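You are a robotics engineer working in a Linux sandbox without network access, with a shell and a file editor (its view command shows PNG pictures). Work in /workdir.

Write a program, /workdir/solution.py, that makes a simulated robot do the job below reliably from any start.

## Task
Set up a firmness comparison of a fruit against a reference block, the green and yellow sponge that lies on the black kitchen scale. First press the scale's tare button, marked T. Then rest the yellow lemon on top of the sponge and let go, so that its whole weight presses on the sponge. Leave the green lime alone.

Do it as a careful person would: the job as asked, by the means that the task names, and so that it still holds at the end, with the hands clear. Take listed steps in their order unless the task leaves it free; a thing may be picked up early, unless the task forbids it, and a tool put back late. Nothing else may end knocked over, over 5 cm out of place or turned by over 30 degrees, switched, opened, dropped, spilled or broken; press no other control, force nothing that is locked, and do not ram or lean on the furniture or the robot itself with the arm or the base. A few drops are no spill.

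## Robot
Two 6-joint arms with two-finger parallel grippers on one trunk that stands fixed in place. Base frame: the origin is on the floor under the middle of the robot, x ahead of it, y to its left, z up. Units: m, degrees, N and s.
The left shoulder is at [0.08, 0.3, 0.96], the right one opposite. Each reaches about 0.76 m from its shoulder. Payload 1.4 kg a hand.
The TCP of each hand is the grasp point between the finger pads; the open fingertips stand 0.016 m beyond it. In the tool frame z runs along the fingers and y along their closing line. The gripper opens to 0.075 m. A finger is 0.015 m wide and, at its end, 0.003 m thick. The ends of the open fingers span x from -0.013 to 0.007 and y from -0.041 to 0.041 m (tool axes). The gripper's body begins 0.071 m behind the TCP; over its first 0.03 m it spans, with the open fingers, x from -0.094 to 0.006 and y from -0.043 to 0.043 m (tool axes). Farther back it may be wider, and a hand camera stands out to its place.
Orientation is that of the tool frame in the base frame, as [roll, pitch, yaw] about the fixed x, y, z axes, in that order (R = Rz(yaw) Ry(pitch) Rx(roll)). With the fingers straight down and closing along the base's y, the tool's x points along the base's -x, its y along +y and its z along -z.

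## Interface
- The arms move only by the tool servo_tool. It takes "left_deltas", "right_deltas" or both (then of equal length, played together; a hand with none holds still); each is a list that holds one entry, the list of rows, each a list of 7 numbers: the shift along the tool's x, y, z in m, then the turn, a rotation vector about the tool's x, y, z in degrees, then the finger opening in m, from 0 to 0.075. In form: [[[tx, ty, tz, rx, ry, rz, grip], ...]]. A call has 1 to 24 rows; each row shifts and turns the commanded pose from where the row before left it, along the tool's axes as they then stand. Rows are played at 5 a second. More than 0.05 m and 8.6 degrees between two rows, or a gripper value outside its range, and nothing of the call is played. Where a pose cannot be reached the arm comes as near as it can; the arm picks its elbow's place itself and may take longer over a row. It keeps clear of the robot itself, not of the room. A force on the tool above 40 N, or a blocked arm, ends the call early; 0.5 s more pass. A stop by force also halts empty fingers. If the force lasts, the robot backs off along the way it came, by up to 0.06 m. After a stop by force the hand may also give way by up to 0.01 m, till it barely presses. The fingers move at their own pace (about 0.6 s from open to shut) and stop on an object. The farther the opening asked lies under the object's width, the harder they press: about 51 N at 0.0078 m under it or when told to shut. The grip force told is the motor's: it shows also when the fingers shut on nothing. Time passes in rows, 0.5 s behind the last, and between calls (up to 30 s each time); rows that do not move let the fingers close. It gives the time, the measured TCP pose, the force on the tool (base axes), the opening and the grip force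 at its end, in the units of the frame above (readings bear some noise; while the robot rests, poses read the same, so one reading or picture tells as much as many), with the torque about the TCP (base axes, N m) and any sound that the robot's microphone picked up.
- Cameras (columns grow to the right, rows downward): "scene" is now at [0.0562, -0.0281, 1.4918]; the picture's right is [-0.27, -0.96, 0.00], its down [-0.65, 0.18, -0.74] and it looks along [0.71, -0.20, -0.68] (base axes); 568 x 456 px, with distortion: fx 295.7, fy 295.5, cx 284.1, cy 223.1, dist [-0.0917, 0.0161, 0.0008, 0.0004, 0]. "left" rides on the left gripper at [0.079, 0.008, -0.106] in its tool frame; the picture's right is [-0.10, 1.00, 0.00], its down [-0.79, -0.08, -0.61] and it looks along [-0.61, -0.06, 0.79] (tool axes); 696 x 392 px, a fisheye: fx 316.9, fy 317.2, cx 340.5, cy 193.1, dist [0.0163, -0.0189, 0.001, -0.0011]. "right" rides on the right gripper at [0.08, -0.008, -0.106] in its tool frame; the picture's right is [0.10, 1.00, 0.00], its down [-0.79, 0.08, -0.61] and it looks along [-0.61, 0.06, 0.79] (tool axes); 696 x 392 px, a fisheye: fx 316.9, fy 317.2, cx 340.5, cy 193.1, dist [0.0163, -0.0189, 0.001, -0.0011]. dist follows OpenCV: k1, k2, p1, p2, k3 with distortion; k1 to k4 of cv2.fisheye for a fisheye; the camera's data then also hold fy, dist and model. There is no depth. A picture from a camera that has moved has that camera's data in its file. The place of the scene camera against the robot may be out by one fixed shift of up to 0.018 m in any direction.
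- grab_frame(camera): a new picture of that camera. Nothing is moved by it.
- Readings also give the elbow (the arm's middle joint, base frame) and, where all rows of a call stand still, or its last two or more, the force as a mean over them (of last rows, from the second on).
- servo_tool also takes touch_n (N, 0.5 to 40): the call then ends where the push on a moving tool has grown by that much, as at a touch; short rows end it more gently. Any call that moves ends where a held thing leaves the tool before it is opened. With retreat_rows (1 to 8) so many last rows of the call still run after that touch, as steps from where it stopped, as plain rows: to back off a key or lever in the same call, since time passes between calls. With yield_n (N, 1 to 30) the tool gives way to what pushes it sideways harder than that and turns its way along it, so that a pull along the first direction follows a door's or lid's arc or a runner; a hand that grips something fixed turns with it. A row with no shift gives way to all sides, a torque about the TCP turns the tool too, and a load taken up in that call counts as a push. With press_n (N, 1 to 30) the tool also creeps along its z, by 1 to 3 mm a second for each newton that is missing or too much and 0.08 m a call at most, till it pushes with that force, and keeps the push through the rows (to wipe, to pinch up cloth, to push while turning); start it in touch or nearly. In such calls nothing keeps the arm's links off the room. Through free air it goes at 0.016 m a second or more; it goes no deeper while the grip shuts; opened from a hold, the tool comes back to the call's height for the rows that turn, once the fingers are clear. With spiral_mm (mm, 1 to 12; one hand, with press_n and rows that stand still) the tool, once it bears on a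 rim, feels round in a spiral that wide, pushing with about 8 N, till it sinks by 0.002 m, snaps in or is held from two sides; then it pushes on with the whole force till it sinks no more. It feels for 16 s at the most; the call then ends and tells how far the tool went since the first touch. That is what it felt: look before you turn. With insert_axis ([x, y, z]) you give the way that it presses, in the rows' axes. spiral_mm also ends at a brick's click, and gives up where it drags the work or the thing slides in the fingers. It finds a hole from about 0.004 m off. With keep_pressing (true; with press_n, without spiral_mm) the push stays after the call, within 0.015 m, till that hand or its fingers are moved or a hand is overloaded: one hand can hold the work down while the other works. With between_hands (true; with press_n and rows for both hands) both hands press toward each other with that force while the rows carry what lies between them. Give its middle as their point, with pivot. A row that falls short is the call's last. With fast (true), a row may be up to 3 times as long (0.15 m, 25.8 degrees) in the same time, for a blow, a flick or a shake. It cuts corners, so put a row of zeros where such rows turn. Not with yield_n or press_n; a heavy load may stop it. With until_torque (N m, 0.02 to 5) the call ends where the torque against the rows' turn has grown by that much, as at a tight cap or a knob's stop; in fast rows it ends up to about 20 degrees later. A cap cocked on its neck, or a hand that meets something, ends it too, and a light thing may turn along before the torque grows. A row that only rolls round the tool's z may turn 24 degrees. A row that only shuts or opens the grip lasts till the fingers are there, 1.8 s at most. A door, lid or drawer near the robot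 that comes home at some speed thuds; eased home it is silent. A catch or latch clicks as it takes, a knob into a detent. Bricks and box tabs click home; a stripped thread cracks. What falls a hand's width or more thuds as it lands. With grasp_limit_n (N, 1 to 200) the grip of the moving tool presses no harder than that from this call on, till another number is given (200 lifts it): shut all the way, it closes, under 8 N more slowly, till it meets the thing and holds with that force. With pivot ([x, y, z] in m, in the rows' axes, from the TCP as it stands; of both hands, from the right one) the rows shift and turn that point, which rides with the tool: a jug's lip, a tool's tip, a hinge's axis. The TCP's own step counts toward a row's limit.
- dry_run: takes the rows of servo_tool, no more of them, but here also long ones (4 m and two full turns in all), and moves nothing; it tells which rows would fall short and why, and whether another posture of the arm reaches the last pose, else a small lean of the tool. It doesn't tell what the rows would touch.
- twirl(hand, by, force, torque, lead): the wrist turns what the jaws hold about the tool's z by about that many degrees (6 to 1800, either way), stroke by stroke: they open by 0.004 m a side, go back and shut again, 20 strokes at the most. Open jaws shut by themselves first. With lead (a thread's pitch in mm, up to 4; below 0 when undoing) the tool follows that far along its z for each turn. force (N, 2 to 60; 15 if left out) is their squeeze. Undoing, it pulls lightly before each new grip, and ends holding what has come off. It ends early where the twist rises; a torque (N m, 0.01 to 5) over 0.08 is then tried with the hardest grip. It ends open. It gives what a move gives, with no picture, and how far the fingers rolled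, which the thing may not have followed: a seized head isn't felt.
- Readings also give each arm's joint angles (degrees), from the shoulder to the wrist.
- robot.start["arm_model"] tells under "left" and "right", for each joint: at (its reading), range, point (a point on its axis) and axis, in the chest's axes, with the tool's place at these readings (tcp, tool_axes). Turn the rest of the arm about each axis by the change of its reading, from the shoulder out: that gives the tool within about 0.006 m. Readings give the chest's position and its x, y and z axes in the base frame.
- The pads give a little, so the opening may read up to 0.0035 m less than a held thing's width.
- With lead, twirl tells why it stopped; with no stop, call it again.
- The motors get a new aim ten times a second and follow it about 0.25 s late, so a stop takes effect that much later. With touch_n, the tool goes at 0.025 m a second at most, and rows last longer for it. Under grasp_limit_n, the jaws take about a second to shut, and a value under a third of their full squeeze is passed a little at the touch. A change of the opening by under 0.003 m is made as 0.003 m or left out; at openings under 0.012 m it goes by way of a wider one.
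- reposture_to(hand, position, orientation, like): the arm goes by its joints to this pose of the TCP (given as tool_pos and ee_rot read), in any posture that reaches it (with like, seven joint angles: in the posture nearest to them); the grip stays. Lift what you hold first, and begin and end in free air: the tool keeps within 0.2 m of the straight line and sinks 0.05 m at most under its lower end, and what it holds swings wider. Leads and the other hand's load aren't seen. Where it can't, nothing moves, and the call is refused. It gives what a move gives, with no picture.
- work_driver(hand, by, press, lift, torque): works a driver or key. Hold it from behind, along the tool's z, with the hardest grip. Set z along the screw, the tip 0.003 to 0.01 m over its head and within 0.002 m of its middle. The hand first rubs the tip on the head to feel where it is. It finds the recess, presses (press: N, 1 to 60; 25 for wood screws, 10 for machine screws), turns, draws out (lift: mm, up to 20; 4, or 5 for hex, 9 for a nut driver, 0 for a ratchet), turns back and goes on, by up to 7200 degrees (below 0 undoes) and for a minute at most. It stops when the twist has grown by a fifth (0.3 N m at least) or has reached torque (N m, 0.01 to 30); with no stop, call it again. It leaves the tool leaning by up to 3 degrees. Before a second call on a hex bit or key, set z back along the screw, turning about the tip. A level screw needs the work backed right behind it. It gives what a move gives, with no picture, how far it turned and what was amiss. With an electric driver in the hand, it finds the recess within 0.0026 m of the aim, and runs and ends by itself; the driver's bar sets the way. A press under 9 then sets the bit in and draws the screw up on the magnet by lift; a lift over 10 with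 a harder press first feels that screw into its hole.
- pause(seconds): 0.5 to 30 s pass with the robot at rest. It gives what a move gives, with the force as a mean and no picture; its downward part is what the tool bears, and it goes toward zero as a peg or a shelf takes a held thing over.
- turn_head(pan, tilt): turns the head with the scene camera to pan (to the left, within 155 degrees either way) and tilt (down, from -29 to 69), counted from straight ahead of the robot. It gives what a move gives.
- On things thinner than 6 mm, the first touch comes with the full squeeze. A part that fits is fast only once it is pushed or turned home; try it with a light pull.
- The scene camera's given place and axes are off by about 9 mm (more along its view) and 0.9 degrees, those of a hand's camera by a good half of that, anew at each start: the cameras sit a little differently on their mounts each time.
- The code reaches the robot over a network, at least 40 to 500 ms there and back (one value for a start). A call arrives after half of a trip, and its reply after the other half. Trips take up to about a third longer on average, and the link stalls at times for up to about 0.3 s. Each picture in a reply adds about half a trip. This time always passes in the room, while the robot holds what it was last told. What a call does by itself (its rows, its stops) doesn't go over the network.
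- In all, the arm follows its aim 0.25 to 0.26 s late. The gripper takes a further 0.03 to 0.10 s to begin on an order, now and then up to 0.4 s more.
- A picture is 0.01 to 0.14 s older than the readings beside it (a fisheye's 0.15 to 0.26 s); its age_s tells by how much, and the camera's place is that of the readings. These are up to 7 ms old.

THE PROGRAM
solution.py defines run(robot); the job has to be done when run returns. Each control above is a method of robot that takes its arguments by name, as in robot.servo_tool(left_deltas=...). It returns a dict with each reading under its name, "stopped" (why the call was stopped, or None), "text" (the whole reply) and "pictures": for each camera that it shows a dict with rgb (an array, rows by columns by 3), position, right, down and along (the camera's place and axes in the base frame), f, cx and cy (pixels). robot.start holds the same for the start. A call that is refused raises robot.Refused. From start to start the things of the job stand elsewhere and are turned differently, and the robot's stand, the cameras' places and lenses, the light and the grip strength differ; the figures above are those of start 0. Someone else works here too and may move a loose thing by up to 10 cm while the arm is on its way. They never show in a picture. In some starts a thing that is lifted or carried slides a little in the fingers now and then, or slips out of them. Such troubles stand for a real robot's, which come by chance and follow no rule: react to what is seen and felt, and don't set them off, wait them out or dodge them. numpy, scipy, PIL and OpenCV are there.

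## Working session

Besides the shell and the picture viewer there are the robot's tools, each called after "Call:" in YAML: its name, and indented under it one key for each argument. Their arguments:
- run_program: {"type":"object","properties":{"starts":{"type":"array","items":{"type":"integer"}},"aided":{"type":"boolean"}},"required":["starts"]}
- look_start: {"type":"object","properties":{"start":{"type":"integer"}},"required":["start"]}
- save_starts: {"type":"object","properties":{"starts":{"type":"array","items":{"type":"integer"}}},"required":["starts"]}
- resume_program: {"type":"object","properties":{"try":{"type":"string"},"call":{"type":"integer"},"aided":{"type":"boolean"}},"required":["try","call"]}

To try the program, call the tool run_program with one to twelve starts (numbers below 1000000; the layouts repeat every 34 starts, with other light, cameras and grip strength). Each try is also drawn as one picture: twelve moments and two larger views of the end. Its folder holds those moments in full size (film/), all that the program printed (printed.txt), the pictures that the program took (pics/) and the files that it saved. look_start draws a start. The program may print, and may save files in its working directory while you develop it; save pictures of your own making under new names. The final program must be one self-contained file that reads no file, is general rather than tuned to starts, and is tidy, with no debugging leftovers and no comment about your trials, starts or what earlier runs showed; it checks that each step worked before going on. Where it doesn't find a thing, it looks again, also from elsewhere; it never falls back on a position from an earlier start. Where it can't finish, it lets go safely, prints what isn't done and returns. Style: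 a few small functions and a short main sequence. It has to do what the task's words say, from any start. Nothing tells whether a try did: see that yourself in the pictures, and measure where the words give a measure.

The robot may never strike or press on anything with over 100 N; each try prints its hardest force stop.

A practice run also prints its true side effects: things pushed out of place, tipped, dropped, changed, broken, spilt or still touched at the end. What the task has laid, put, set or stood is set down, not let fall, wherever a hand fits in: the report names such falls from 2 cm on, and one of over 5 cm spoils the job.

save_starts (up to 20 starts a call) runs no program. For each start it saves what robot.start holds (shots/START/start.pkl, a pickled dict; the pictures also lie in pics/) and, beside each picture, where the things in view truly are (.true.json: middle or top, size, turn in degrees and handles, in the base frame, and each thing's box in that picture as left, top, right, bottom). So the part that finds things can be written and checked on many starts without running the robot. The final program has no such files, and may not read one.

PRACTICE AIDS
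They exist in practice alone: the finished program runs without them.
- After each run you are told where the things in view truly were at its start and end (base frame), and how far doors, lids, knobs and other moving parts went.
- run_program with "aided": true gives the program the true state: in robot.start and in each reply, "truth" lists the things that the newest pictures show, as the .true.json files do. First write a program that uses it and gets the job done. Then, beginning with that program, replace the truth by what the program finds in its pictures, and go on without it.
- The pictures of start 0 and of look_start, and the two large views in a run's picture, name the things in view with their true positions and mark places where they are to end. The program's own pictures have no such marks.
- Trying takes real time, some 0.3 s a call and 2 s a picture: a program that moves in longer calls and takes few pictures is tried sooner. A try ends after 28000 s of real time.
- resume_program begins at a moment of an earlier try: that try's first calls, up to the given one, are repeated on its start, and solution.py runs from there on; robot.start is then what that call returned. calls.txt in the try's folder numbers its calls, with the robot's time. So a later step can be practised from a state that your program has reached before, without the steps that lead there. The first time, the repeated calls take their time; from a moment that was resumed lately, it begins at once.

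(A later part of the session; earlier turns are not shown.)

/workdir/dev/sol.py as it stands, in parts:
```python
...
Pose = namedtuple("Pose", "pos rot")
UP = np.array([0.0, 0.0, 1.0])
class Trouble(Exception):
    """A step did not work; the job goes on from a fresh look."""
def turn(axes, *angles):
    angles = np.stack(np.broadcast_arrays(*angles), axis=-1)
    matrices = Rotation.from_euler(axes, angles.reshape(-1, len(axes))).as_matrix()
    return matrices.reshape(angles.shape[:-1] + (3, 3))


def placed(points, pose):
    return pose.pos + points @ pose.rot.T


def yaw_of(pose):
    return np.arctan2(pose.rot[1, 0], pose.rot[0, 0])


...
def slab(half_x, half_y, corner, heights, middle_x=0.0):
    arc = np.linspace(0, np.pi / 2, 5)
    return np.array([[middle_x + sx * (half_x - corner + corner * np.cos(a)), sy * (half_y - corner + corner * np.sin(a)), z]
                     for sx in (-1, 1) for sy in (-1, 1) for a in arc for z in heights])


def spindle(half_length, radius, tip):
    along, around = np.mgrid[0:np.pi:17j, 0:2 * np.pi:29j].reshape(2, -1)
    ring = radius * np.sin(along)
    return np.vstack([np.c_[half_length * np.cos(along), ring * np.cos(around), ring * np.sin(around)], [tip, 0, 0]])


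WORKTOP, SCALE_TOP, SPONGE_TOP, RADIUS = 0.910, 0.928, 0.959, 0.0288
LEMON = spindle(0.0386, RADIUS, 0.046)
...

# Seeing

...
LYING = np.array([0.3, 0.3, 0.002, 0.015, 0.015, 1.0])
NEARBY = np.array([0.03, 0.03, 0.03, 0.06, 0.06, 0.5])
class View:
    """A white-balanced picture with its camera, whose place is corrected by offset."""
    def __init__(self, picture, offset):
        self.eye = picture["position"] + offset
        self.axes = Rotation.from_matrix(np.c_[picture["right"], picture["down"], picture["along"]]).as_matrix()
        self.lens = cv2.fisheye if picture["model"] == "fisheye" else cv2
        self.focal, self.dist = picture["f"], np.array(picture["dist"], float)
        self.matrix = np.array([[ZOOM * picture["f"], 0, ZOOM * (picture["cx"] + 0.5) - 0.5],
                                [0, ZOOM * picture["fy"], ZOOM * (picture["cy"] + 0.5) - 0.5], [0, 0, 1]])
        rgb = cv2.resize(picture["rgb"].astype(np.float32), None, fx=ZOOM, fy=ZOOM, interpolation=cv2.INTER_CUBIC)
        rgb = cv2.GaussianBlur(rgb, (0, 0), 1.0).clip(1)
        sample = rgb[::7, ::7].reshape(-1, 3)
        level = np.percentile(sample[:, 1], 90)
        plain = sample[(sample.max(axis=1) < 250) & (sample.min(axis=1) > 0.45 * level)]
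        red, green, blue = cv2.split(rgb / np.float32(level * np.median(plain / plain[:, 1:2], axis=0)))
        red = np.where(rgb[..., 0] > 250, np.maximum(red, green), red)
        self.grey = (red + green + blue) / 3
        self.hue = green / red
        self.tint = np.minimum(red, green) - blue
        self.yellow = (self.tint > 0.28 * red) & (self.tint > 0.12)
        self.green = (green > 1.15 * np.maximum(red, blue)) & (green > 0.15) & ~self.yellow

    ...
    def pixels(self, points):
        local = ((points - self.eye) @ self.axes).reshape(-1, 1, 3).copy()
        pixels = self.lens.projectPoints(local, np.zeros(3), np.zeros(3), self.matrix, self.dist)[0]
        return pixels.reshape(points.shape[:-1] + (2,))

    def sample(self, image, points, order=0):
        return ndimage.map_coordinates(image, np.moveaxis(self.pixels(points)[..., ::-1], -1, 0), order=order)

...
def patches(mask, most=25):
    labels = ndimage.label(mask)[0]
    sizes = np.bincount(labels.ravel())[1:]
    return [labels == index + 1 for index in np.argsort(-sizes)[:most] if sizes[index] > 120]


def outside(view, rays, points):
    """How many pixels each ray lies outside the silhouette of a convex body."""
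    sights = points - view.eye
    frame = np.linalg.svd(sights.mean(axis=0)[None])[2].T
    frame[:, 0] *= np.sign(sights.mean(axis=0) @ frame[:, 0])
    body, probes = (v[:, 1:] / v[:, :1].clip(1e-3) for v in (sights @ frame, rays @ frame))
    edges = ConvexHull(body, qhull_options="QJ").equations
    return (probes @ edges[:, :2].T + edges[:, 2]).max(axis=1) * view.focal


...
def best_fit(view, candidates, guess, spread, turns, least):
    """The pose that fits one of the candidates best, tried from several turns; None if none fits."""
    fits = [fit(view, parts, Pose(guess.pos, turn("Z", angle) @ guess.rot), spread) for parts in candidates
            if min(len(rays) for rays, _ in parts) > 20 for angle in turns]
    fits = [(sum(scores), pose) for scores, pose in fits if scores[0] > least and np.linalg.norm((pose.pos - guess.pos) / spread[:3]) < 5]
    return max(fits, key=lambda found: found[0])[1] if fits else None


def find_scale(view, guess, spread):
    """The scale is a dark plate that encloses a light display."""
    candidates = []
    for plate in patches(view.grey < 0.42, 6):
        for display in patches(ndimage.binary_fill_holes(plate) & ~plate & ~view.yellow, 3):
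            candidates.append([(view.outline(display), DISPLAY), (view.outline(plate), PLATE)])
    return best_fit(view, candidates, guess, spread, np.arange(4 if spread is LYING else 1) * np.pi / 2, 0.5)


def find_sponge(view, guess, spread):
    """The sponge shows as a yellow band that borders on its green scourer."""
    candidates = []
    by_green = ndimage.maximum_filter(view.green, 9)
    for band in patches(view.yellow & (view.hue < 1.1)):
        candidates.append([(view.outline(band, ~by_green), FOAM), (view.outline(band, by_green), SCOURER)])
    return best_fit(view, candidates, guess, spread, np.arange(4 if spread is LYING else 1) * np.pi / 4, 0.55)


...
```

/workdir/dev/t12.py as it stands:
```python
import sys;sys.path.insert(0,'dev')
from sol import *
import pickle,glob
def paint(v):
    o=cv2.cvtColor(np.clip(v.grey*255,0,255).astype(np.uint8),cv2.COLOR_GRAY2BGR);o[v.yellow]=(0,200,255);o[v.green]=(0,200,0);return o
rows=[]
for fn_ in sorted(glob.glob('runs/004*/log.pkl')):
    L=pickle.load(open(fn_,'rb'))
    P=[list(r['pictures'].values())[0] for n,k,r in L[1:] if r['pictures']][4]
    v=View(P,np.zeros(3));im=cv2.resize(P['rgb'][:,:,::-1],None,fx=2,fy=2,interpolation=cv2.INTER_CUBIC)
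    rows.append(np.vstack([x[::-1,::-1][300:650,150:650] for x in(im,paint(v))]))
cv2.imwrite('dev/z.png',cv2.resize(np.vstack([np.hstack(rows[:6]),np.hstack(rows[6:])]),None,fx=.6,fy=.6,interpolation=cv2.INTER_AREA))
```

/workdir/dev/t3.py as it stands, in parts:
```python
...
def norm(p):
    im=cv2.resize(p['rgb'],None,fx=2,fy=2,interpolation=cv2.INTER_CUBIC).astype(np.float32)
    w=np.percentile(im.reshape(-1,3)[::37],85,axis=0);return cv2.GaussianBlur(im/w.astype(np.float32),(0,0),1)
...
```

```bash
cd /workdir && python - <<'EOF'
s=open('dev/sol.py').read()
a=s.index("WORKTOP, SCALE_TOP");b=s.index("# Seeing")
s=s[:a]+'''WORKTOP, SCALE_TOP, SPONGE_TOP, RADIUS = 0.910, 0.928, 0.959, 0.0286
LEMON = spindle(0.0383, RADIUS, 0.046)
DISPLAY = slab(0.012, 0.0302, 0.0, [0.0005])
PLATE = slab(0.110, 0.085, 0.02, [-0.007, -0.001], middle_x=0.087)
BUTTON = np.array([0.001, -0.055, 0.003])
SCOURER = slab(0.030, 0.046, 0.0, [-0.006, 0.0])
FOAM = slab(0.030, 0.046, 0.0, [-0.030, -0.006])


'''+s[b:]
s=s.replace("for plate in patches(view.grey < 0.42, 6):","for plate in patches(view.grey < 0.35, 4) + patches(view.grey < 0.48, 4):")
s+='''

# The arms

OPEN = 0.075
UPPER_ARM, FOREARM, FOREARM_BEND, WRIST_LINK = 0.264, 0.2522, 0.2402, 0.074
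SHOULDER = np.array([0.06, 0.3, 0.96])
WRIST = np.array([-0.044, 0.0, -0.1663])
FORWARD = np.array([[0.0, 0, 1], [0, 1, 0], [-1, 0, 0]])
LOWEST, HIGHEST = np.radians([[-80, -88, 2, -88, -88, -118], [80, 118, 175, 88, 88, 118]])
PARKED = np.radians([-45, -20, 85, 72, 0, 0])
RAISE = np.radians([0, -20, 0, 0, 0, 0])
SHUT_TIP = np.array([0.003, 0.0, 0.016])
OPEN_TIPS = np.array([[0.006, 0.039, 0.016], [0.006, -0.039, 0.016]])


def hand_rot(heading, lean):
    """Fingers that lean from straight down toward the heading and close along a level line."""
    return turn("ZY", heading, np.pi / 2 - lean) @ FORWARD


def joints_for(side, pos, rot):
    """The joints (swing, shoulder, elbow, wrist pitch, yaw, roll) for tool poses, and the reach to spare in m."""
    x, y, z = np.moveaxis(pos + rot @ WRIST - SHOULDER * [1, side, 1], -1, 0)
    swing = np.arctan2(y, x)
    local = turn("Z", -swing) @ rot @ FORWARD.T
    pitch = np.arctan2(-local[..., 2, 0], local[..., 0, 0])
    yaw = np.arcsin(np.clip(local[..., 1, 0], -1, 1))
    roll = np.arctan2(-local[..., 1, 2], local[..., 1, 1])
    out, up = np.hypot(x, y) - 0.02 - WRIST_LINK * np.cos(pitch), z + WRIST_LINK * np.sin(pitch)
    span = np.hypot(out, up)
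    bend = np.arccos(np.clip((span ** 2 - UPPER_ARM ** 2 - FOREARM ** 2) / (2 * UPPER_ARM * FOREARM), -1, 1))
    shoulder = np.arctan2(out, up) - np.arctan2(FOREARM * np.sin(bend), UPPER_ARM + FOREARM * np.cos(bend))
    elbow = bend + FOREARM_BEND
    joints = np.stack([-side * swing, shoulder, elbow, pitch - shoulder - elbow + np.pi / 2, yaw, roll], axis=-1)
    play = np.minimum(joints - LOWEST, HIGHEST - joints).min(axis=-1)
    return joints, np.minimum(UPPER_ARM + FOREARM - 0.002 - span, 0.2 * play)


def pose_at(side, joints):
    swing, shoulder, elbow, wrist, yaw, roll = joints
    slopes = np.array([shoulder, shoulder + elbow - FOREARM_BEND, shoulder + elbow + wrist])
    links = np.array([UPPER_ARM, FOREARM, WRIST_LINK])
    plane = turn("Z", -side * swing)
    rot = plane @ turn("YZX", slopes[2] - np.pi / 2, yaw, roll) @ FORWARD
    centre = plane @ [0.02 + links @ np.sin(slopes), 0, links @ np.cos(slopes)]
    return Pose(SHOULDER * [1, side, 1] + centre - rot @ WRIST, rot)


class Arm:
    """One arm: aim is the pose it was last told, pose the one it reads."""

    def __init__(self, robot, name, side):
        self.robot, self.name, self.side = robot, name, side
        self.grip, self.lens_shift, self.parked = OPEN, None, False
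        self.note(robot.start)
        self.aim = self.pose

    def note(self, reply):
        rot = Rotation.from_euler("xyz", reply[self.name + "_ee_rot"], degrees=True).as_matrix()
        self.pose, self.width = Pose(np.array(reply[self.name + "_tool_pos"]), rot), reply[self.name + "_width"]

    def play(self, rows, **options):
        for first in range(0, len(rows), 24):
            reply = self.robot.servo_tool(**{self.name + "_deltas": [rows[first:first + 24]]}, **options)
            self.note(reply)
            if reply["stopped"] or np.linalg.norm(self.pose.pos - self.aim.pos) > 0.04 and first + 24 >= len(rows):
                self.aim = self.pose
                raise Trouble(f"the {self.name} arm stopped short: {reply['stopped']}")

    def follow(self, poses, step=0.02):
        if min(joints_for(self.side, *pose)[1] for pose in poses) < -1e-6:
            raise Trouble(f"the {self.name} arm cannot reach far enough")
        rows = []
        for pos, rot in poses:
            shift, spin = pos - self.aim.pos, Rotation.from_matrix(self.aim.rot.T @ rot).as_rotvec()
            count = int(max(np.linalg.norm(shift), np.linalg.norm(spin) / 3) / step) + 1
            for done in np.arange(count) / count:
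                axes = self.aim.rot @ Rotation.from_rotvec(spin * done).as_matrix()
                rows.append([*(shift @ axes / count).tolist(), *(np.degrees(spin) / count).tolist(), self.grip])
            self.aim = Pose(pos, rot)
        self.parked = False
        self.play(rows)

    def shift(self, by, step=0.01):
        self.follow([Pose(self.aim.pos + by, self.aim.rot)], step)

    def bring(self, point, goal):
        """Bring a point of the tool frame to the goal, making up for what the soft joints trail."""
        for _ in range(3):
            error = goal - placed(point, self.pose)
            if np.linalg.norm(error) > 0.0015:
                self.shift(error)

    def swing(self, *goals):
        poses, joints = [], joints_for(self.side, *self.aim)[0]
        for goal in goals:
            count = int(np.abs(goal - joints).max() / 0.07) + 2
            poses += [pose_at(self.side, between) for between in np.linspace(joints, goal, count)[1:]]
            joints = goal
        self.follow(poses, 0.045)

    def set_grip(self, *openings, **options):
        self.grip = openings[-1]
        self.play([[0.0] * 6 + [float(opening)] for opening in openings], **options)

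    def enter(self, pose):
        """From the parked posture to the pose, coming down on it from high above the worktop."""
        joints = joints_for(self.side, *pose)[0]
        first = self.look() if self.lens_shift is None else None
        self.swing(np.r_[joints[0], PARKED[1:]], joints + RAISE)
        if first:
            self.lens_shift = lens_shift([first, self.look()], self.pose)
        self.swing(joints)

    def park(self):
        """Rise clear of the worktop and swing aside, out of the head camera's view."""
        if self.parked:
            return
        joints = joints_for(self.side, *self.aim)[0]
        if self.aim.pos[2] < WORKTOP and self.aim.pos[0] < 0.36:
            self.follow([Pose(self.aim.pos * [1, 1, 0] + [-0.02, 0, 1.04], self.aim.rot @ turn("Y", np.radians(-10)))], 0.03)
            self.swing(PARKED)
        else:
            self.swing(joints + RAISE * (self.aim.pos[2] < 1.2), np.r_[joints[0], PARKED[1:]], PARKED)
        self.parked = True

    def look(self):
        picture = self.robot.grab_frame(camera=self.name)["pictures"][self.name]
        return View(picture, np.zeros(3) if self.lens_shift is None else self.pose.rot @ self.lens_shift)


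def lens_shift(views, tool):
    """How far a hand camera sits off its told place (tool axes), judged by where it shows the open fingertips."""
    view, grey, seen = views[-1], np.max([view.grey for view in views], axis=0), []
    for column, row in view.pixels(placed(OPEN_TIPS, tool)).astype(int):
        window = grey[row - 70:row + 90, column - 80:column + 80]
        labels = ndimage.label(window < (np.percentile(window[-30:], 10) + np.median(window[:30])) / 2)[0]
        rows, columns = np.nonzero(labels == np.bincount(labels[-1], labels[-1] > 0).argmax())
        seen.append([column - 80 + columns[rows <= rows.min() + 5].mean(), row - 70 + rows.min()])
    rays, eye = view.rays(seen) @ tool.rot, (view.eye - tool.pos) @ tool.rot
    solution = least_squares(lambda shift: np.cross(OPEN_TIPS - eye - shift, rays).ravel(), np.zeros(3))
    return solution.x if np.abs(solution.fun).max() < 0.002 and np.linalg.norm(solution.x) < 0.02 else np.zeros(3)


# The worktop and the choice of hand poses

HEADINGS, LEANS = np.radians(np.arange(-110, 111, 10)), np.radians(np.arange(-10, 63, 4))
CELL, CORNER = 0.01, np.array([0.25, -0.65, WORKTOP])
STAND_OFF, LIFT = 0.09, 0.075
HAND = np.array([  # balls round the open hand: x, y, z in the tool frame, and radius
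    [-0.003, 0.039, 0.008, 0.005], [-0.003, -0.039, 0.008, 0.005], [-0.012, 0.040, -0.025, 0.016],
    [-0.012, -0.040, -0.025, 0.016], [-0.040, 0.035, -0.075, 0.045], [-0.040, -0.035, -0.075, 0.045],
    [-0.044, 0.0, -0.120, 0.060], [-0.044, 0.0, -0.190, 0.060], [0.040, 0.0, -0.130, 0.020], [0.088, 0.0, -0.118, 0.026]])


def over(points, pose, body, rim=0.0):
    """Whether points lie over a thing's footprint, grown by rim."""
    local = ((points - pose.pos) @ pose.rot)[..., :2]
    return ((local > body.min(axis=0)[:2] - rim) & (local < body.max(axis=0)[:2] + rim)).all(axis=-1)


class Scene:
    """Where scale, sponge and lemon lie, and how much room the other things leave."""

    def __init__(self, view, scale, sponge, lemon):
        self.scale, self.sponge, self.lemon = scale, sponge, lemon
        cells = CORNER + CELL * np.moveaxis(np.indices((66, 131, 28)), 0, -1)
        smooth = ndimage.label(ndimage.gaussian_gradient_magnitude(np.log(view.grey + 0.05), 2) < 0.011)[0]
        beside = view.sample(smooth, cells[..., 0, :][over(cells[..., 0, :], scale, PLATE, 0.06)])
        bare = (smooth == np.bincount(beside, beside > 0).argmax()).astype(np.uint8)
        for body in placed(PLATE, scale), placed(SCOURER, sponge), placed(LEMON, lemon):
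            outline = cv2.convexHull(view.pixels(np.vstack([body, body * [1, 1, 0] + WORKTOP * UP])).astype(np.int32))
            cv2.polylines(cv2.fillConvexPoly(bare, outline, 1), [outline], True, 1, 20)
        hidden = view.sample(bare, cells) == 0
        worktop = ndimage.binary_closing(np.pad(~hidden[..., 0], 15), np.ones((1, 31)))[15:-15, 15:-15]
        worktop = ndimage.binary_erosion(np.logical_or.accumulate(worktop), iterations=2)
        solid = np.logical_and.accumulate(hidden, axis=2) & (worktop & hidden[..., :3].all(axis=2))[..., None]
        for pose, body in (scale, PLATE), (sponge, SCOURER):
            solid |= over(cells, pose, body, -CELL / 2) & (cells[..., 2] < pose.pos[2] + CELL / 2)
        free = ndimage.distance_transform_edt(worktop & ~solid[..., 1]) * CELL > 0.065
        self.spots = cells[::3, ::4, 0][free[::3, ::4]] + RADIUS * UP
        solid[..., 0] = True
        self.room = ndimage.distance_transform_edt(~solid) * CELL

    def costs(self, side, points):
        """How awkward it is to work at each point with each heading and lean: for lack of reach or of room."""
        rot = hand_rot(HEADINGS[:, None], LEANS)
        cost = np.zeros((len(points),) + rot.shape[:2])
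        for way in np.zeros(3), -STAND_OFF * rot[..., 2], LIFT * UP:
            pos = points[:, None, None] + way + 0 * rot[..., 2]
            spare = joints_for(side, pos, rot)[1]
            balls = pos[..., None, :] + HAND[:, :3] @ rot.swapaxes(-1, -2)
            gap = ndimage.map_coordinates(self.room, np.moveaxis(balls - CORNER, -1, 0) / CELL, order=1, mode="nearest") - HAND[:, 3]
            crowding = (np.clip(1 - gap / (0.008 + 0.6 * HAND[:, 3]), 0, None) ** 2).sum(axis=-1)
            cost = np.maximum(cost, 4 * crowding + 4 * np.clip(1 - spare / 0.03, 0, None) ** 2 + 100 * (spare < 0.004))
        return cost


def plan_press(scene, arms):
    """The arm and the hand's turn for pressing the tare button."""
    button = placed(BUTTON, scene.scale) + 0.025 * UP
    facing = HEADINGS[:, None] - yaw_of(scene.scale)
    cost = np.stack([scene.costs(arm.side, button[None])[0] for arm in arms])
    cost += (np.sin(facing / 2) / 0.4) ** 2 + ((LEANS - 0.45) / 0.3) ** 2
    arm, heading, lean = np.unravel_index(cost.argmin(), cost.shape)
    if cost.min() > 30:
        raise Trouble("the tare button is out of reach")
    return arms[arm], hand_rot(HEADINGS[heading], LEANS[lean])


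def skew_cost(angle):
    """The cost of taking the lemon with its long axis turned by angle from the hand's heading."""
    return (np.sin(angle) / 0.45) ** 2 + 100 * (np.abs(np.sin(angle)) > 0.66)


def plan_move(scene, arms):
    """The arm, its turn at the lemon, where to put the lemon (None for the sponge) and its turn there.

    Where no hand can take the lemon and bring it to the sponge as well, it first goes to a better spot."""
    spots = scene.spots[np.linalg.norm(scene.spots - scene.sponge.pos, axis=1) < 0.3]
    sites = np.vstack([scene.lemon.pos, scene.sponge.pos + RADIUS * UP, spots])
    cost = np.stack([scene.costs(arm.side, sites) for arm in arms])
    tipping = ((LEANS[:, None] - LEANS) / 0.2) ** 2
    to_sponge = (cost[:, 1].min(axis=1)[:, None] + tipping).min(axis=2)
    regrasp = (cost[:, 2:] + to_sponge[:, None, None]).min(axis=(0, 3))
    onward = (regrasp[:, None] + skew_cost(HEADINGS[:, None] - HEADINGS)).min(axis=2)
    onward += 3 + 3 * np.linalg.norm(spots - scene.lemon.pos, axis=1)[:, None]
    take = cost[:, 0] + skew_cost(HEADINGS - yaw_of(scene.lemon))[:, None] + 0.2 * HEADINGS[:, None] ** 2
    put = cost[:, 1:] + np.vstack([0 * HEADINGS, onward])[..., None] + 0.2 * HEADINGS[:, None] ** 2
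    total = take.min(axis=1)[:, :, None] + tipping + put.min(axis=(1, 2))[:, None]
    if total.min() > 50:
        raise Trouble("there is no way to bring the lemon to the sponge")
    arm, take_lean, put_lean = np.unravel_index(total.argmin(), total.shape)
    site, put_heading = np.unravel_index(put[arm, ..., put_lean].argmin(), put.shape[1:3])
    return (arms[arm], hand_rot(HEADINGS[take[arm, :, take_lean].argmin()], LEANS[take_lean]),
            spots[site - 1] if site else None, hand_rot(HEADINGS[put_heading], LEANS[put_lean]))
'''
open('dev/sol.py','w').write(s)
EOF
cat > dev/t14.py <<'EOF'
import sys;sys.path.insert(0,'dev')
import sol
from sol import *
import pickle,glob,time,types
np.set_printoptions(precision=3,suppress=True,linewidth=200)
arms=[types.SimpleNamespace(side=1,name='left'),types.SimpleNamespace(side=-1,name='right')]
def hl(R): return round(np.degrees(np.arctan2(-R[0,1],R[1,1]))),round(np.degrees(np.arcsin(R[2,0]*-1)))
def trace(fr,ev,arg):
    if fr.f_code.co_name in('plan_move','plan_press'):
        def loc(fr,ev,arg):
            if ev=='return': trace.l=dict(fr.f_locals)
            return loc
        return loc
ims=[]
for fn_ in sorted(glob.glob(sys.argv[1] if len(sys.argv)>1 else 'runs/004*/log.pkl')):
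    L=pickle.load(open(fn_,'rb'))
    P=[r['pictures']['scene'] for n,k,r in L[1:] if 'scene' in r['pictures']][0]
    v=View(P,np.zeros(3));t0=time.time()
    th=[fn(v,Pose(np.array([.55,0,z]),np.eye(3)),LYING) for fn,z in((find_scale,SCALE_TOP),(find_sponge,SPONGE_TOP),(find_lemon,WORKTOP+RADIUS))]
    sc=Scene(v,*th);t1=time.time()
    sys.settrace(trace)
    a,R=plan_press(sc,arms);c0=trace.l['cost'].min()
    b,R1,spot,R2=plan_move(sc,arms);sys.settrace(None)
    print(fn_[9:-8],'press',a.name,hl(R),round(c0,1),'| lemon',th[2].pos[:2],round(np.degrees(yaw_of(th[2]))),b.name,hl(R1),spot,hl(R2),round(trace.l['total'].min(),1),len(trace.l['spots']),'%.1f %.1f'%(t1-t0,time.time()-t1))
    h=(sc.room<.001).sum(2);im=cv2.applyColorMap((h*9).astype(np.uint8),cv2.COLORMAP_JET)
    for p in sc.spots: i=((p-CORNER)/CELL).round().astype(int);im[i[0],i[1]]=255
    i=((th[2].pos-CORNER)/CELL).round().astype(int);cv2.circle(im,(int(i[1]),int(i[0])),3,(0,255,255),-1)
    ims.append(cv2.resize(im[::-1,::-1],None,fx=4,fy=4,interpolation=cv2.INTER_NEAREST))
while len(ims)%3: ims.append(ims[0]*0)
cv2.imwrite('dev/z.png',np.vstack([np.hstack(ims[i:i+3]) for i in range(0,len(ims),3)]))
EOF
python dev/t14.py; python dev/t11.py >/tmp/o.txt; sed 's/array//g; s/lemon.*//' /tmp/o.txt | grep "^[0-9]* 4 "; python dev/t14.py >/dev/null
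```

```text
start0 press left (-20, 42) 1.1 | lemon [ 0.525 -0.078] -83 left (-60, 50) None (-10, 58) 2.6 61 1.5 0.2
start17 press left (0, 26) 0.0 | lemon [0.579 0.02 ] 130 left (-40, 46) None (0, 46) 1.3 53 1.4 0.2
start22 press left (-10, 34) 0.3 | lemon [ 0.464 -0.243] -143 right (30, 46) None (40, 58) 1.4 50 1.3 0.1
start24 press left (-10, 46) 4.1 | lemon [ 0.486 -0.107] 178 left (-20, 50) None (0, 62) 12.2 0 1.4 0.0
start26 press right (0, 38) 0.6 | lemon [ 0.412 -0.21 ] -99 right (60, 46) None (20, 62) 3.1 63 1.6 0.3
start27 press right (20, 42) 1.3 | lemon [ 0.571 -0.257] -144 right (30, 38) [ 0.43  -0.13   0.939] (-30, 38) 6.0 50 1.5 0.2
start3 press left (-10, 42) 0.9 | lemon [ 0.567 -0.075] 66 right (30, 38) [ 0.49  -0.05   0.939] (-10, 38) 12.2 57 1.3 0.2
start31 press left (-10, 42) 0.9 | lemon [ 0.444 -0.073] -74 left (-70, 46) None (-10, 58) 1.9 34 1.8 0.1
start33 press left (0, 26) 0.0 | lemon [ 0.437 -0.066] 82 left (-80, 42) None (0, 42) 1.3 60 1.5 0.2
start5 press left (-20, 42) 1.1 | lemon [ 0.627 -0.041] -79 left (-40, 62) None (-10, 62) 15.5 61 1.4 0.2
start7 press right (20, 38) 0.7 | lemon [ 0.594 -0.129] 131 right (-20, 50) None (40, 62) 4.2 73 1.2 0.2
start9 press left (0, 26) 0.0 | lemon [ 0.565 -0.006] 37 right (40, 46) [ 0.49  -0.01   0.939] (0, 46) 3.8 26 1.2 0.1
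0 4 scale (([ 2, -6,  5]), ([-1, -1, -2])) 6 0.89 0.20 | ponge (([-4, -7, 12]), ([ 1, -5,  5])) 1 0.77 0.95 | 
17 4 scale (([  8,   6, -16]), ([ 1,  5, -3])) 6 0.96 0.51 | ponge (([  5,  -1, -21]), ([ 0,  1, -5])) 1 0.94 0.97 | 
22 4 scale (([2, 2, 3]), ([0, 1, 0])) 10 0.96 0.51 | ponge (([2, 3, 3]), ([-1, -1,  0])) 1 0.89 0.95 | 
24 4 scale (([ 0, -3, -2]), ([-2,  2,  2])) 6 0.99 0.57 | ponge (([-3,  2, -3]), ([-2, -2,  2])) 1 0.95 0.95 | 
26 4 scale (([  3, -10,   9]), ([ 0, -2,  0])) 6 0.95 0.38 | ponge (([ 11, -12,   4]), ([ 1, 11,  5])) 1 0.89 0.94 | 
27 4 scale (([ 2, -4, 10]), ([-1, -2,  0])) 6 0.93 0.29 | ponge (([-4, -2, 17]), ([ 1, -5,  7])) 1 0.66 0.95 | 
3 4 scale (([13, -1,  3]), ([ 1,  1, -3])) 8 0.89 0.56 | ponge (([10, -8,  6]), ([ 0, -3, -5])) 1 0.92 0.97 | 
31 4 scale (([  1, -14,  13]), ([-2, -3, -1])) 6 0.92 0.26 | ponge (([ -4, -13,  22]), ([ 0, -7,  5])) 1 0.68 0.91 | 
33 4 scale (([ 2, -2, -3]), ([0, 0, 1])) 6 0.97 0.20 | ponge (([-1,  1, -1]), ([-1, -2,  1])) 1 0.94 0.95 | 
5 4 scale (([1, 4, 2]), ([ 0, -1, -1])) 8 0.95 0.49 | ponge (([-2,  3,  5]), ([-1, -3, -3])) 1 0.93 0.95 | 
7 4 scale (([-8, -9, 12]), ([  9,   8, -15])) 2 0.51 0.10 | ponge (([  2,   8, -12]), ([ 0,  1, -2])) 1 0.94 0.96 | 
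9 4 scale (([ 7, -1, -1]), ([0, 0, 0])) 5 0.97 0.25 | ponge (([ 5, -2,  1]), ([ 0, -1, -2])) 1 0.95 0.95 | 
```

View /workdir/dev/z.png

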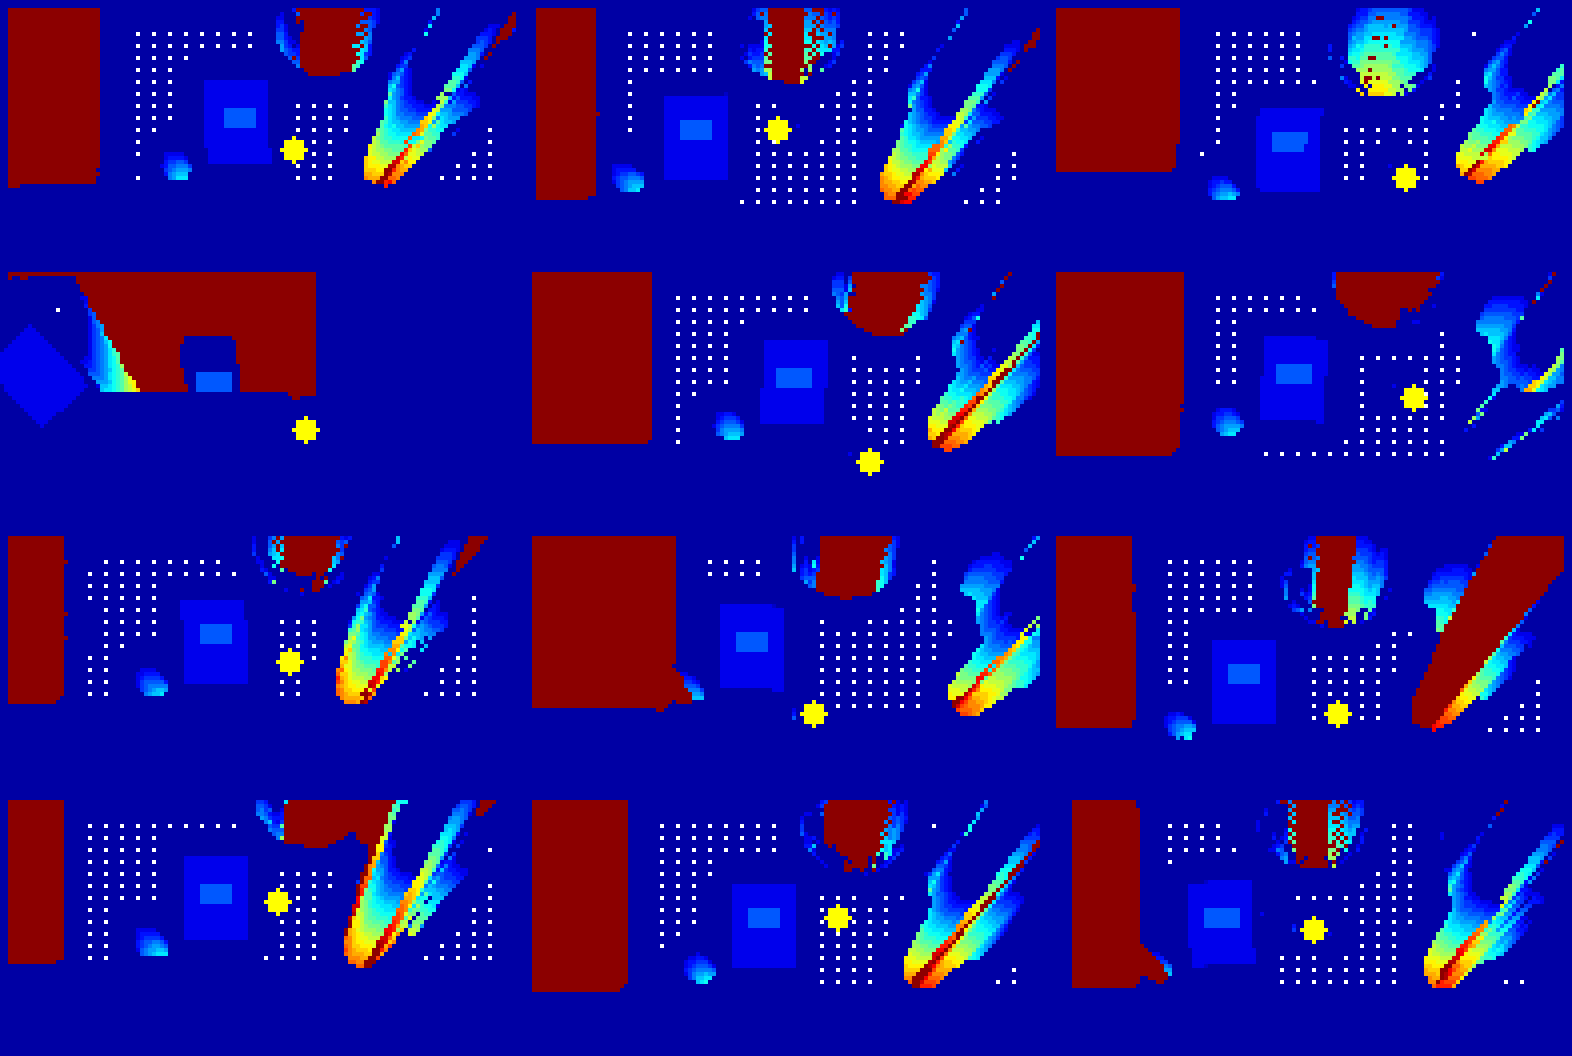

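```bash
cd /workdir && cat > dev/t15.py <<'EOF'
import sys;sys.path.insert(0,'dev')
from sol import *
import pickle,glob
def draw(im,v,pts,col):
    cv2.polylines(im,[cv2.convexHull((v.pixels(pts)*8).astype(np.int32))],True,col,1,cv2.LINE_AA,3)
def pics(s):
    L=pickle.load(open(f'runs/004_start{s}/log.pkl','rb'));T={}
    for n,k,r in L:
        for t in r.get('truth',[]): T[t['name']]=t
    return [list(r['pictures'].values())[0] for n,k,r in L[1:] if r['pictures']],T
def big(P): return cv2.resize(P['rgb'][:,:,::-1],None,fx=2,fy=2,interpolation=cv2.INTER_CUBIC)
if __name__=='__main__':
  P,T=pics(27);v=View(P[0],np.zeros(3));g=ndimage.gaussian_gradient_magnitude(np.log(v.grey+.05),2)
  r1=np.hstack([big(P[0])[200:600,400:1000],cv2.applyColorMap(np.clip(g/.022*255,0,255).astype(np.uint8),cv2.COLORMAP_JET)[200:600,400:1000],cv2.resize(big(pics(7)[0][4])[::-1,::-1],(600,400))])
  r2=[]
  for s in(0,27,26):
    P,T=pics(s);v=View(P[4],np.zeros(3));im=big(P[4]);p=find_sponge(v,Pose(np.r_[T['sponge']['centre'][:2],.959],np.eye(3)),NEARBY)
    im[v.yellow^ndimage.binary_erosion(v.yellow)]=(255,0,0)
    draw(im,v,placed(FOAM,p),(0,0,255));draw(im,v,placed(SCOURER,p),(0,0,255))
    u=v.pixels(p.pos[None]-.015*UP)[0].astype(int);r2.append(cv2.resize(im[u[1]-140:u[1]+127,u[0]-200:u[0]+200][::-1,::-1],(600,400)))
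  cv2.imwrite('dev/z.png',np.vstack([r1,np.hstack(r2)]))
  P,T=pics(7);v=View(P[4],np.zeros(3));print(np.round(v.grey[::-1,::-1][500:760:12,400:800:25],2))
EOF
python dev/t15.py
```

```text
[[0.22 0.16 0.15 0.46 0.53 0.52 0.24 0.24 0.26 0.92 0.91 0.86 0.8  0.79
  0.81 0.85]
 [0.13 0.28 0.56 0.51 0.47 0.49 0.23 0.26 0.25 0.26 0.89 0.81 0.79 0.8
  0.81 0.85]
 [0.51 0.53 0.49 0.47 0.46 0.48 0.23 0.25 0.24 0.24 0.27 0.8  0.78 0.8
  0.81 0.85]
 [0.49 0.48 0.48 0.45 0.44 0.38 0.2  0.23 0.21 0.24 0.22 0.35 0.77 0.81
  0.82 0.84]
 [0.45 0.46 0.45 0.42 0.4  0.21 0.21 0.23 0.22 0.21 0.22 0.19 0.41 0.79
  0.83 0.84]
 [0.41 0.41 0.41 0.37 0.15 0.16 0.21 0.21 0.22 0.24 0.19 0.19 0.19 0.46
  0.81 0.83]
 [0.42 0.36 0.32 0.13 0.16 0.2  0.2  0.21 0.23 0.2  0.18 0.2  0.18 0.19
  0.52 0.81]
 [0.36 0.24 0.14 0.16 0.18 0.19 0.21 0.2  0.2  0.19 0.19 0.2  0.18 0.19
  0.17 0.54]
 [0.13 0.14 0.17 0.17 0.19 0.18 0.21 0.19 0.2  0.19 0.19 0.18 0.16 0.16
  0.15 0.16]
 [0.12 0.15 0.18 0.18 0.16 0.17 0.19 0.18 0.18 0.18 0.2  0.2  0.2  0.16
  0.14 0.15]
 [0.15 0.17 0.16 0.16 0.15 0.13 0.16 0.19 0.19 0.18 0.15 0.34 0.75 0.21
  0.13 0.15]
 [0.16 0.14 0.16 0.13 0.12 0.14 0.17 0.17 0.19 0.16 0.16 0.17 0.17 0.14
  0.14 0.13]
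 [0.14 0.16 0.12 0.12 0.13 0.14 0.15 0.16 0.17 0.17 0.17 0.09 0.1  0.12
  0.15 0.15]
 [0.15 0.12 0.14 0.16 0.14 0.16 0.18 0.55 0.5  0.19 0.18 0.15 0.12 0.13
  0.13 0.28]
 [0.11 0.12 0.14 0.16 0.16 0.15 0.52 0.55 0.58 0.17 0.18 0.14 0.14 0.14
  0.24 0.33]
 [0.11 0.14 0.15 0.14 0.15 0.52 0.56 0.57 0.59 0.65 0.16 0.16 0.13 0.15
  0.26 0.58]
 [0.15 0.15 0.18 0.15 0.55 0.44 0.12 0.59 0.61 0.65 0.14 0.15 0.15 0.28
  0.41 0.69]
 [0.14 0.16 0.15 0.58 0.56 0.21 0.4  0.57 0.62 0.37 0.14 0.15 0.37 0.39
  0.56 0.79]
 [0.16 0.16 0.4  0.25 0.57 0.14 0.27 0.49 0.47 0.17 0.16 0.31 0.26 0.44
  0.8  0.8 ]
 [0.25 0.58 0.26 0.13 0.56 0.58 0.17 0.53 0.14 0.15 0.19 0.23 0.42 0.66
  0.86 0.82]
 [0.57 0.58 0.23 0.58 0.6  0.59 0.5  0.13 0.14 0.17 0.29 0.4  0.58 0.91
  0.9  0.81]
 [0.58 0.59 0.56 0.21 0.6  0.53 0.13 0.12 0.15 0.31 0.42 0.47 0.88 0.91
  0.9  0.84]]
```

View /workdir/dev/z.png

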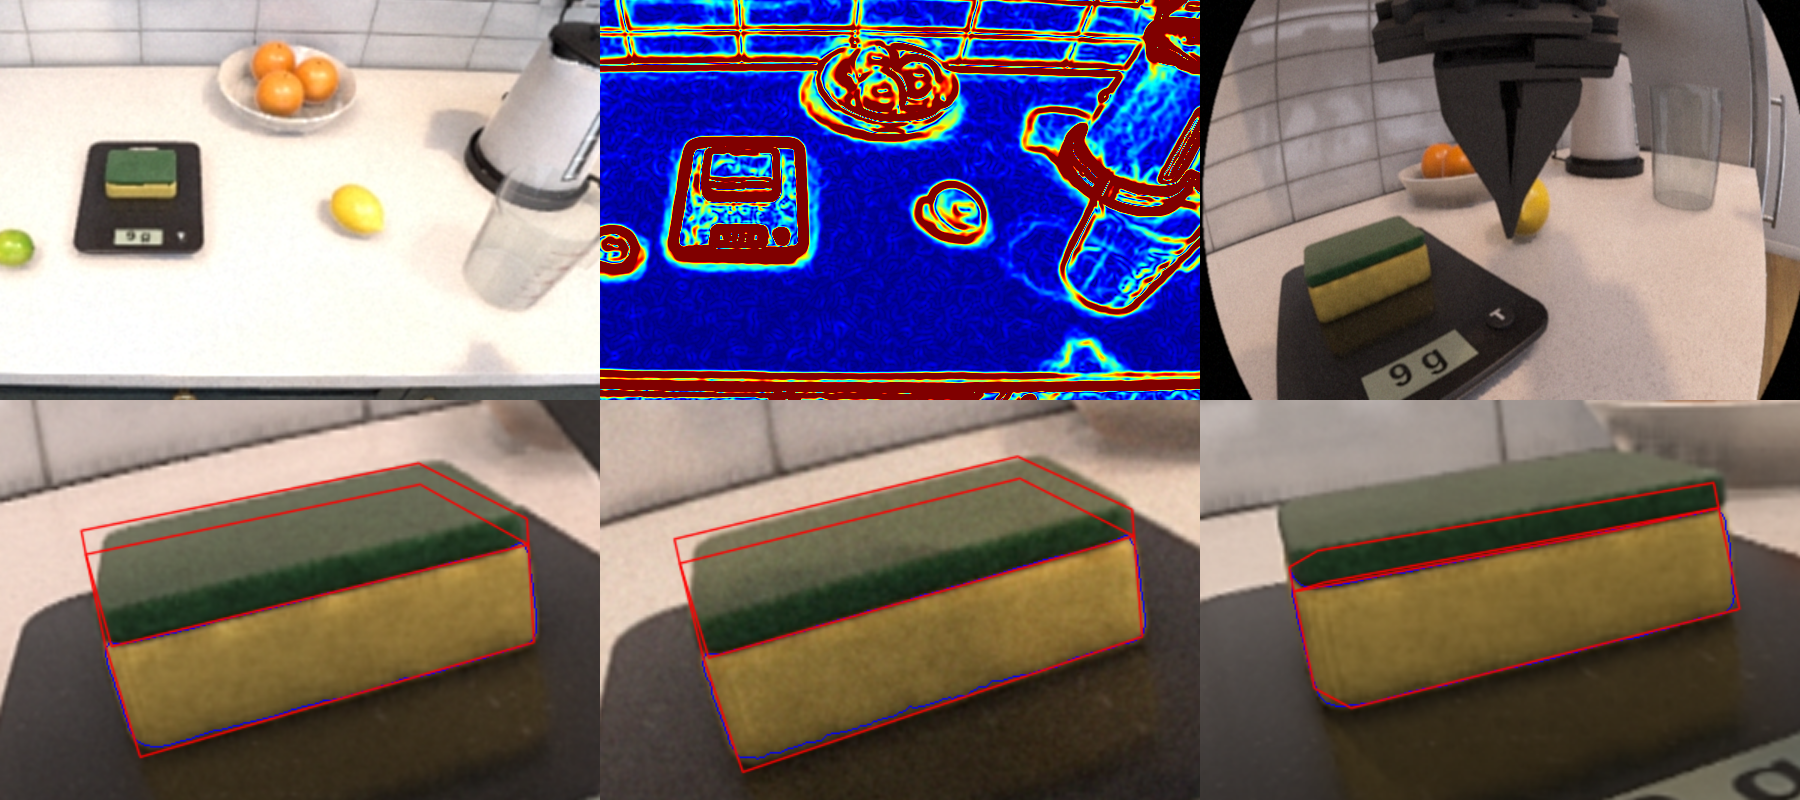

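```bash
cd /workdir && python - <<'EOF'
s=open('dev/sol.py').read()
s=s.replace("self.green = (green > 1.15 * np.maximum(red, blue)) & (green > 0.15) & ~self.yellow","self.green = (cv2.GaussianBlur(green - 1.04 * np.maximum(red, blue), (0, 0), 1.5) > 0.008) & (self.grey < 0.7) & ~self.yellow")
a=s.index("def find_scale");b=s.index("def find_sponge")
s=s[:a]+'''def find_scale(view, guess, spread):
    """The scale shows as a light display within a dark plate; from nearby the display alone places it."""
    candidates = []
    for dark in view.grey < 0.35, view.grey < 0.48:
        for display in patches(ndimage.binary_fill_holes(dark) & ~dark & ~view.yellow, 10):
            candidates.append([(view.outline(display), DISPLAY)])
            if spread is LYING:
                candidates[-1].append((view.outline(adjoining(display, dark)), PLATE))
    return best_fit(view, candidates, guess, spread, np.arange(4 if spread is LYING else 1) * np.pi / 2, 0.6)


'''+s[b:]
s=s.replace("def outside(view",'''def adjoining(patch, mask):
    """The patches of a mask that touch the given patch."""
    labels = ndimage.label(mask)[0]
    return mask & np.isin(labels, labels[ndimage.maximum_filter(patch, 9)])


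def outside(view''')
open('dev/sol.py','w').write(s)
EOF
python dev/t12.py
cat > dev/t16.py <<'EOF'
import sys;sys.path.insert(0,'dev')
from t15 import *
for s in (0,3,5,7,9,17,22,24,26,27,31,33):
    P,T=pics(s)
    for i in(4,7):
        v=View(P[i],np.zeros(3));g=np.r_[T['kitchen scale']['centre'][0]-.087,T['kitchen scale']['centre'][1],SCALE_TOP]
        p=find_scale(v,Pose(g+[.02,.02,0],np.eye(3)),NEARBY)
        if p is None: print(s,i,None);continue
        u=v.pixels(placed(BUTTON[None],p))[0].astype(int)
        yy,xx=np.nonzero(v.grey[u[1]-16:u[1]+16,u[0]-24:u[0]+24]>.45)
        ray=v.rays([[(xx.min()+xx.max())/2+u[0]-24,(yy.min()+yy.max())/2+u[1]-16]])[0]
        b=placed(BUTTON,p);d=np.linalg.norm(np.cross(b-v.eye,ray))
        print(s,i,((b-T['kitchen scale tare button']['handles'][0])*1000).round(1),round(d*1000,1),Rotation.from_matrix(p.rot).as_euler('xyz',degrees=True).round(1),end=' | ')
    print()
EOF
python dev/t16.py
```

```text
0 4 [ 1.7 -6.4  5.1] 0.7 [-0.5 -1.3 -1.8] | 0 7 [ 7.7  7.2 -0.5] 0.7 [ 0.7 -0.4 -3.2] | 
3 4 [ 9.9 -0.9  3.1] 1.1 [ 0.5 -0.9 -3.7] | 3 7 [6.7 9.8 5.6] 0.7 [ 2.4  0.8 -4. ] | 
5 4 [1.2 4.4 1.4] 0.7 [-0.   0.  -1.1] | 5 7 [ 8.4 12.  14. ] 0.5 [-0.4 -2.9  3.4] | 
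7 4 None
7 7 [10.6  8.8 15.4] 0.5 [-0.2 -2.1 -1.9] | 
9 4 [ 7.  -1.3  0. ] 1.3 [ 0.6 -0.8 -0. ] | 9 7 [-0.6  4.7 -5.5] 0.8 [ 2.5  1.4 -1.1] | 
17 4 [  4.6   5.6 -15.8] 1.4 [ 0.9  3.  -3.2] | Traceback (most recent call last):
  File "/workdir/dev/t16.py", line 11, in <module>
    ray=v.rays([[(xx.min()+xx.max())/2+u[0]-24,(yy.min()+yy.max())/2+u[1]-16]])[0]
                  ~~~~~~^^
    return umr_minimum(a, axis, None, out, keepdims, initial, where)
ValueError: zero-size array to reduction operation minimum which has no identity
```

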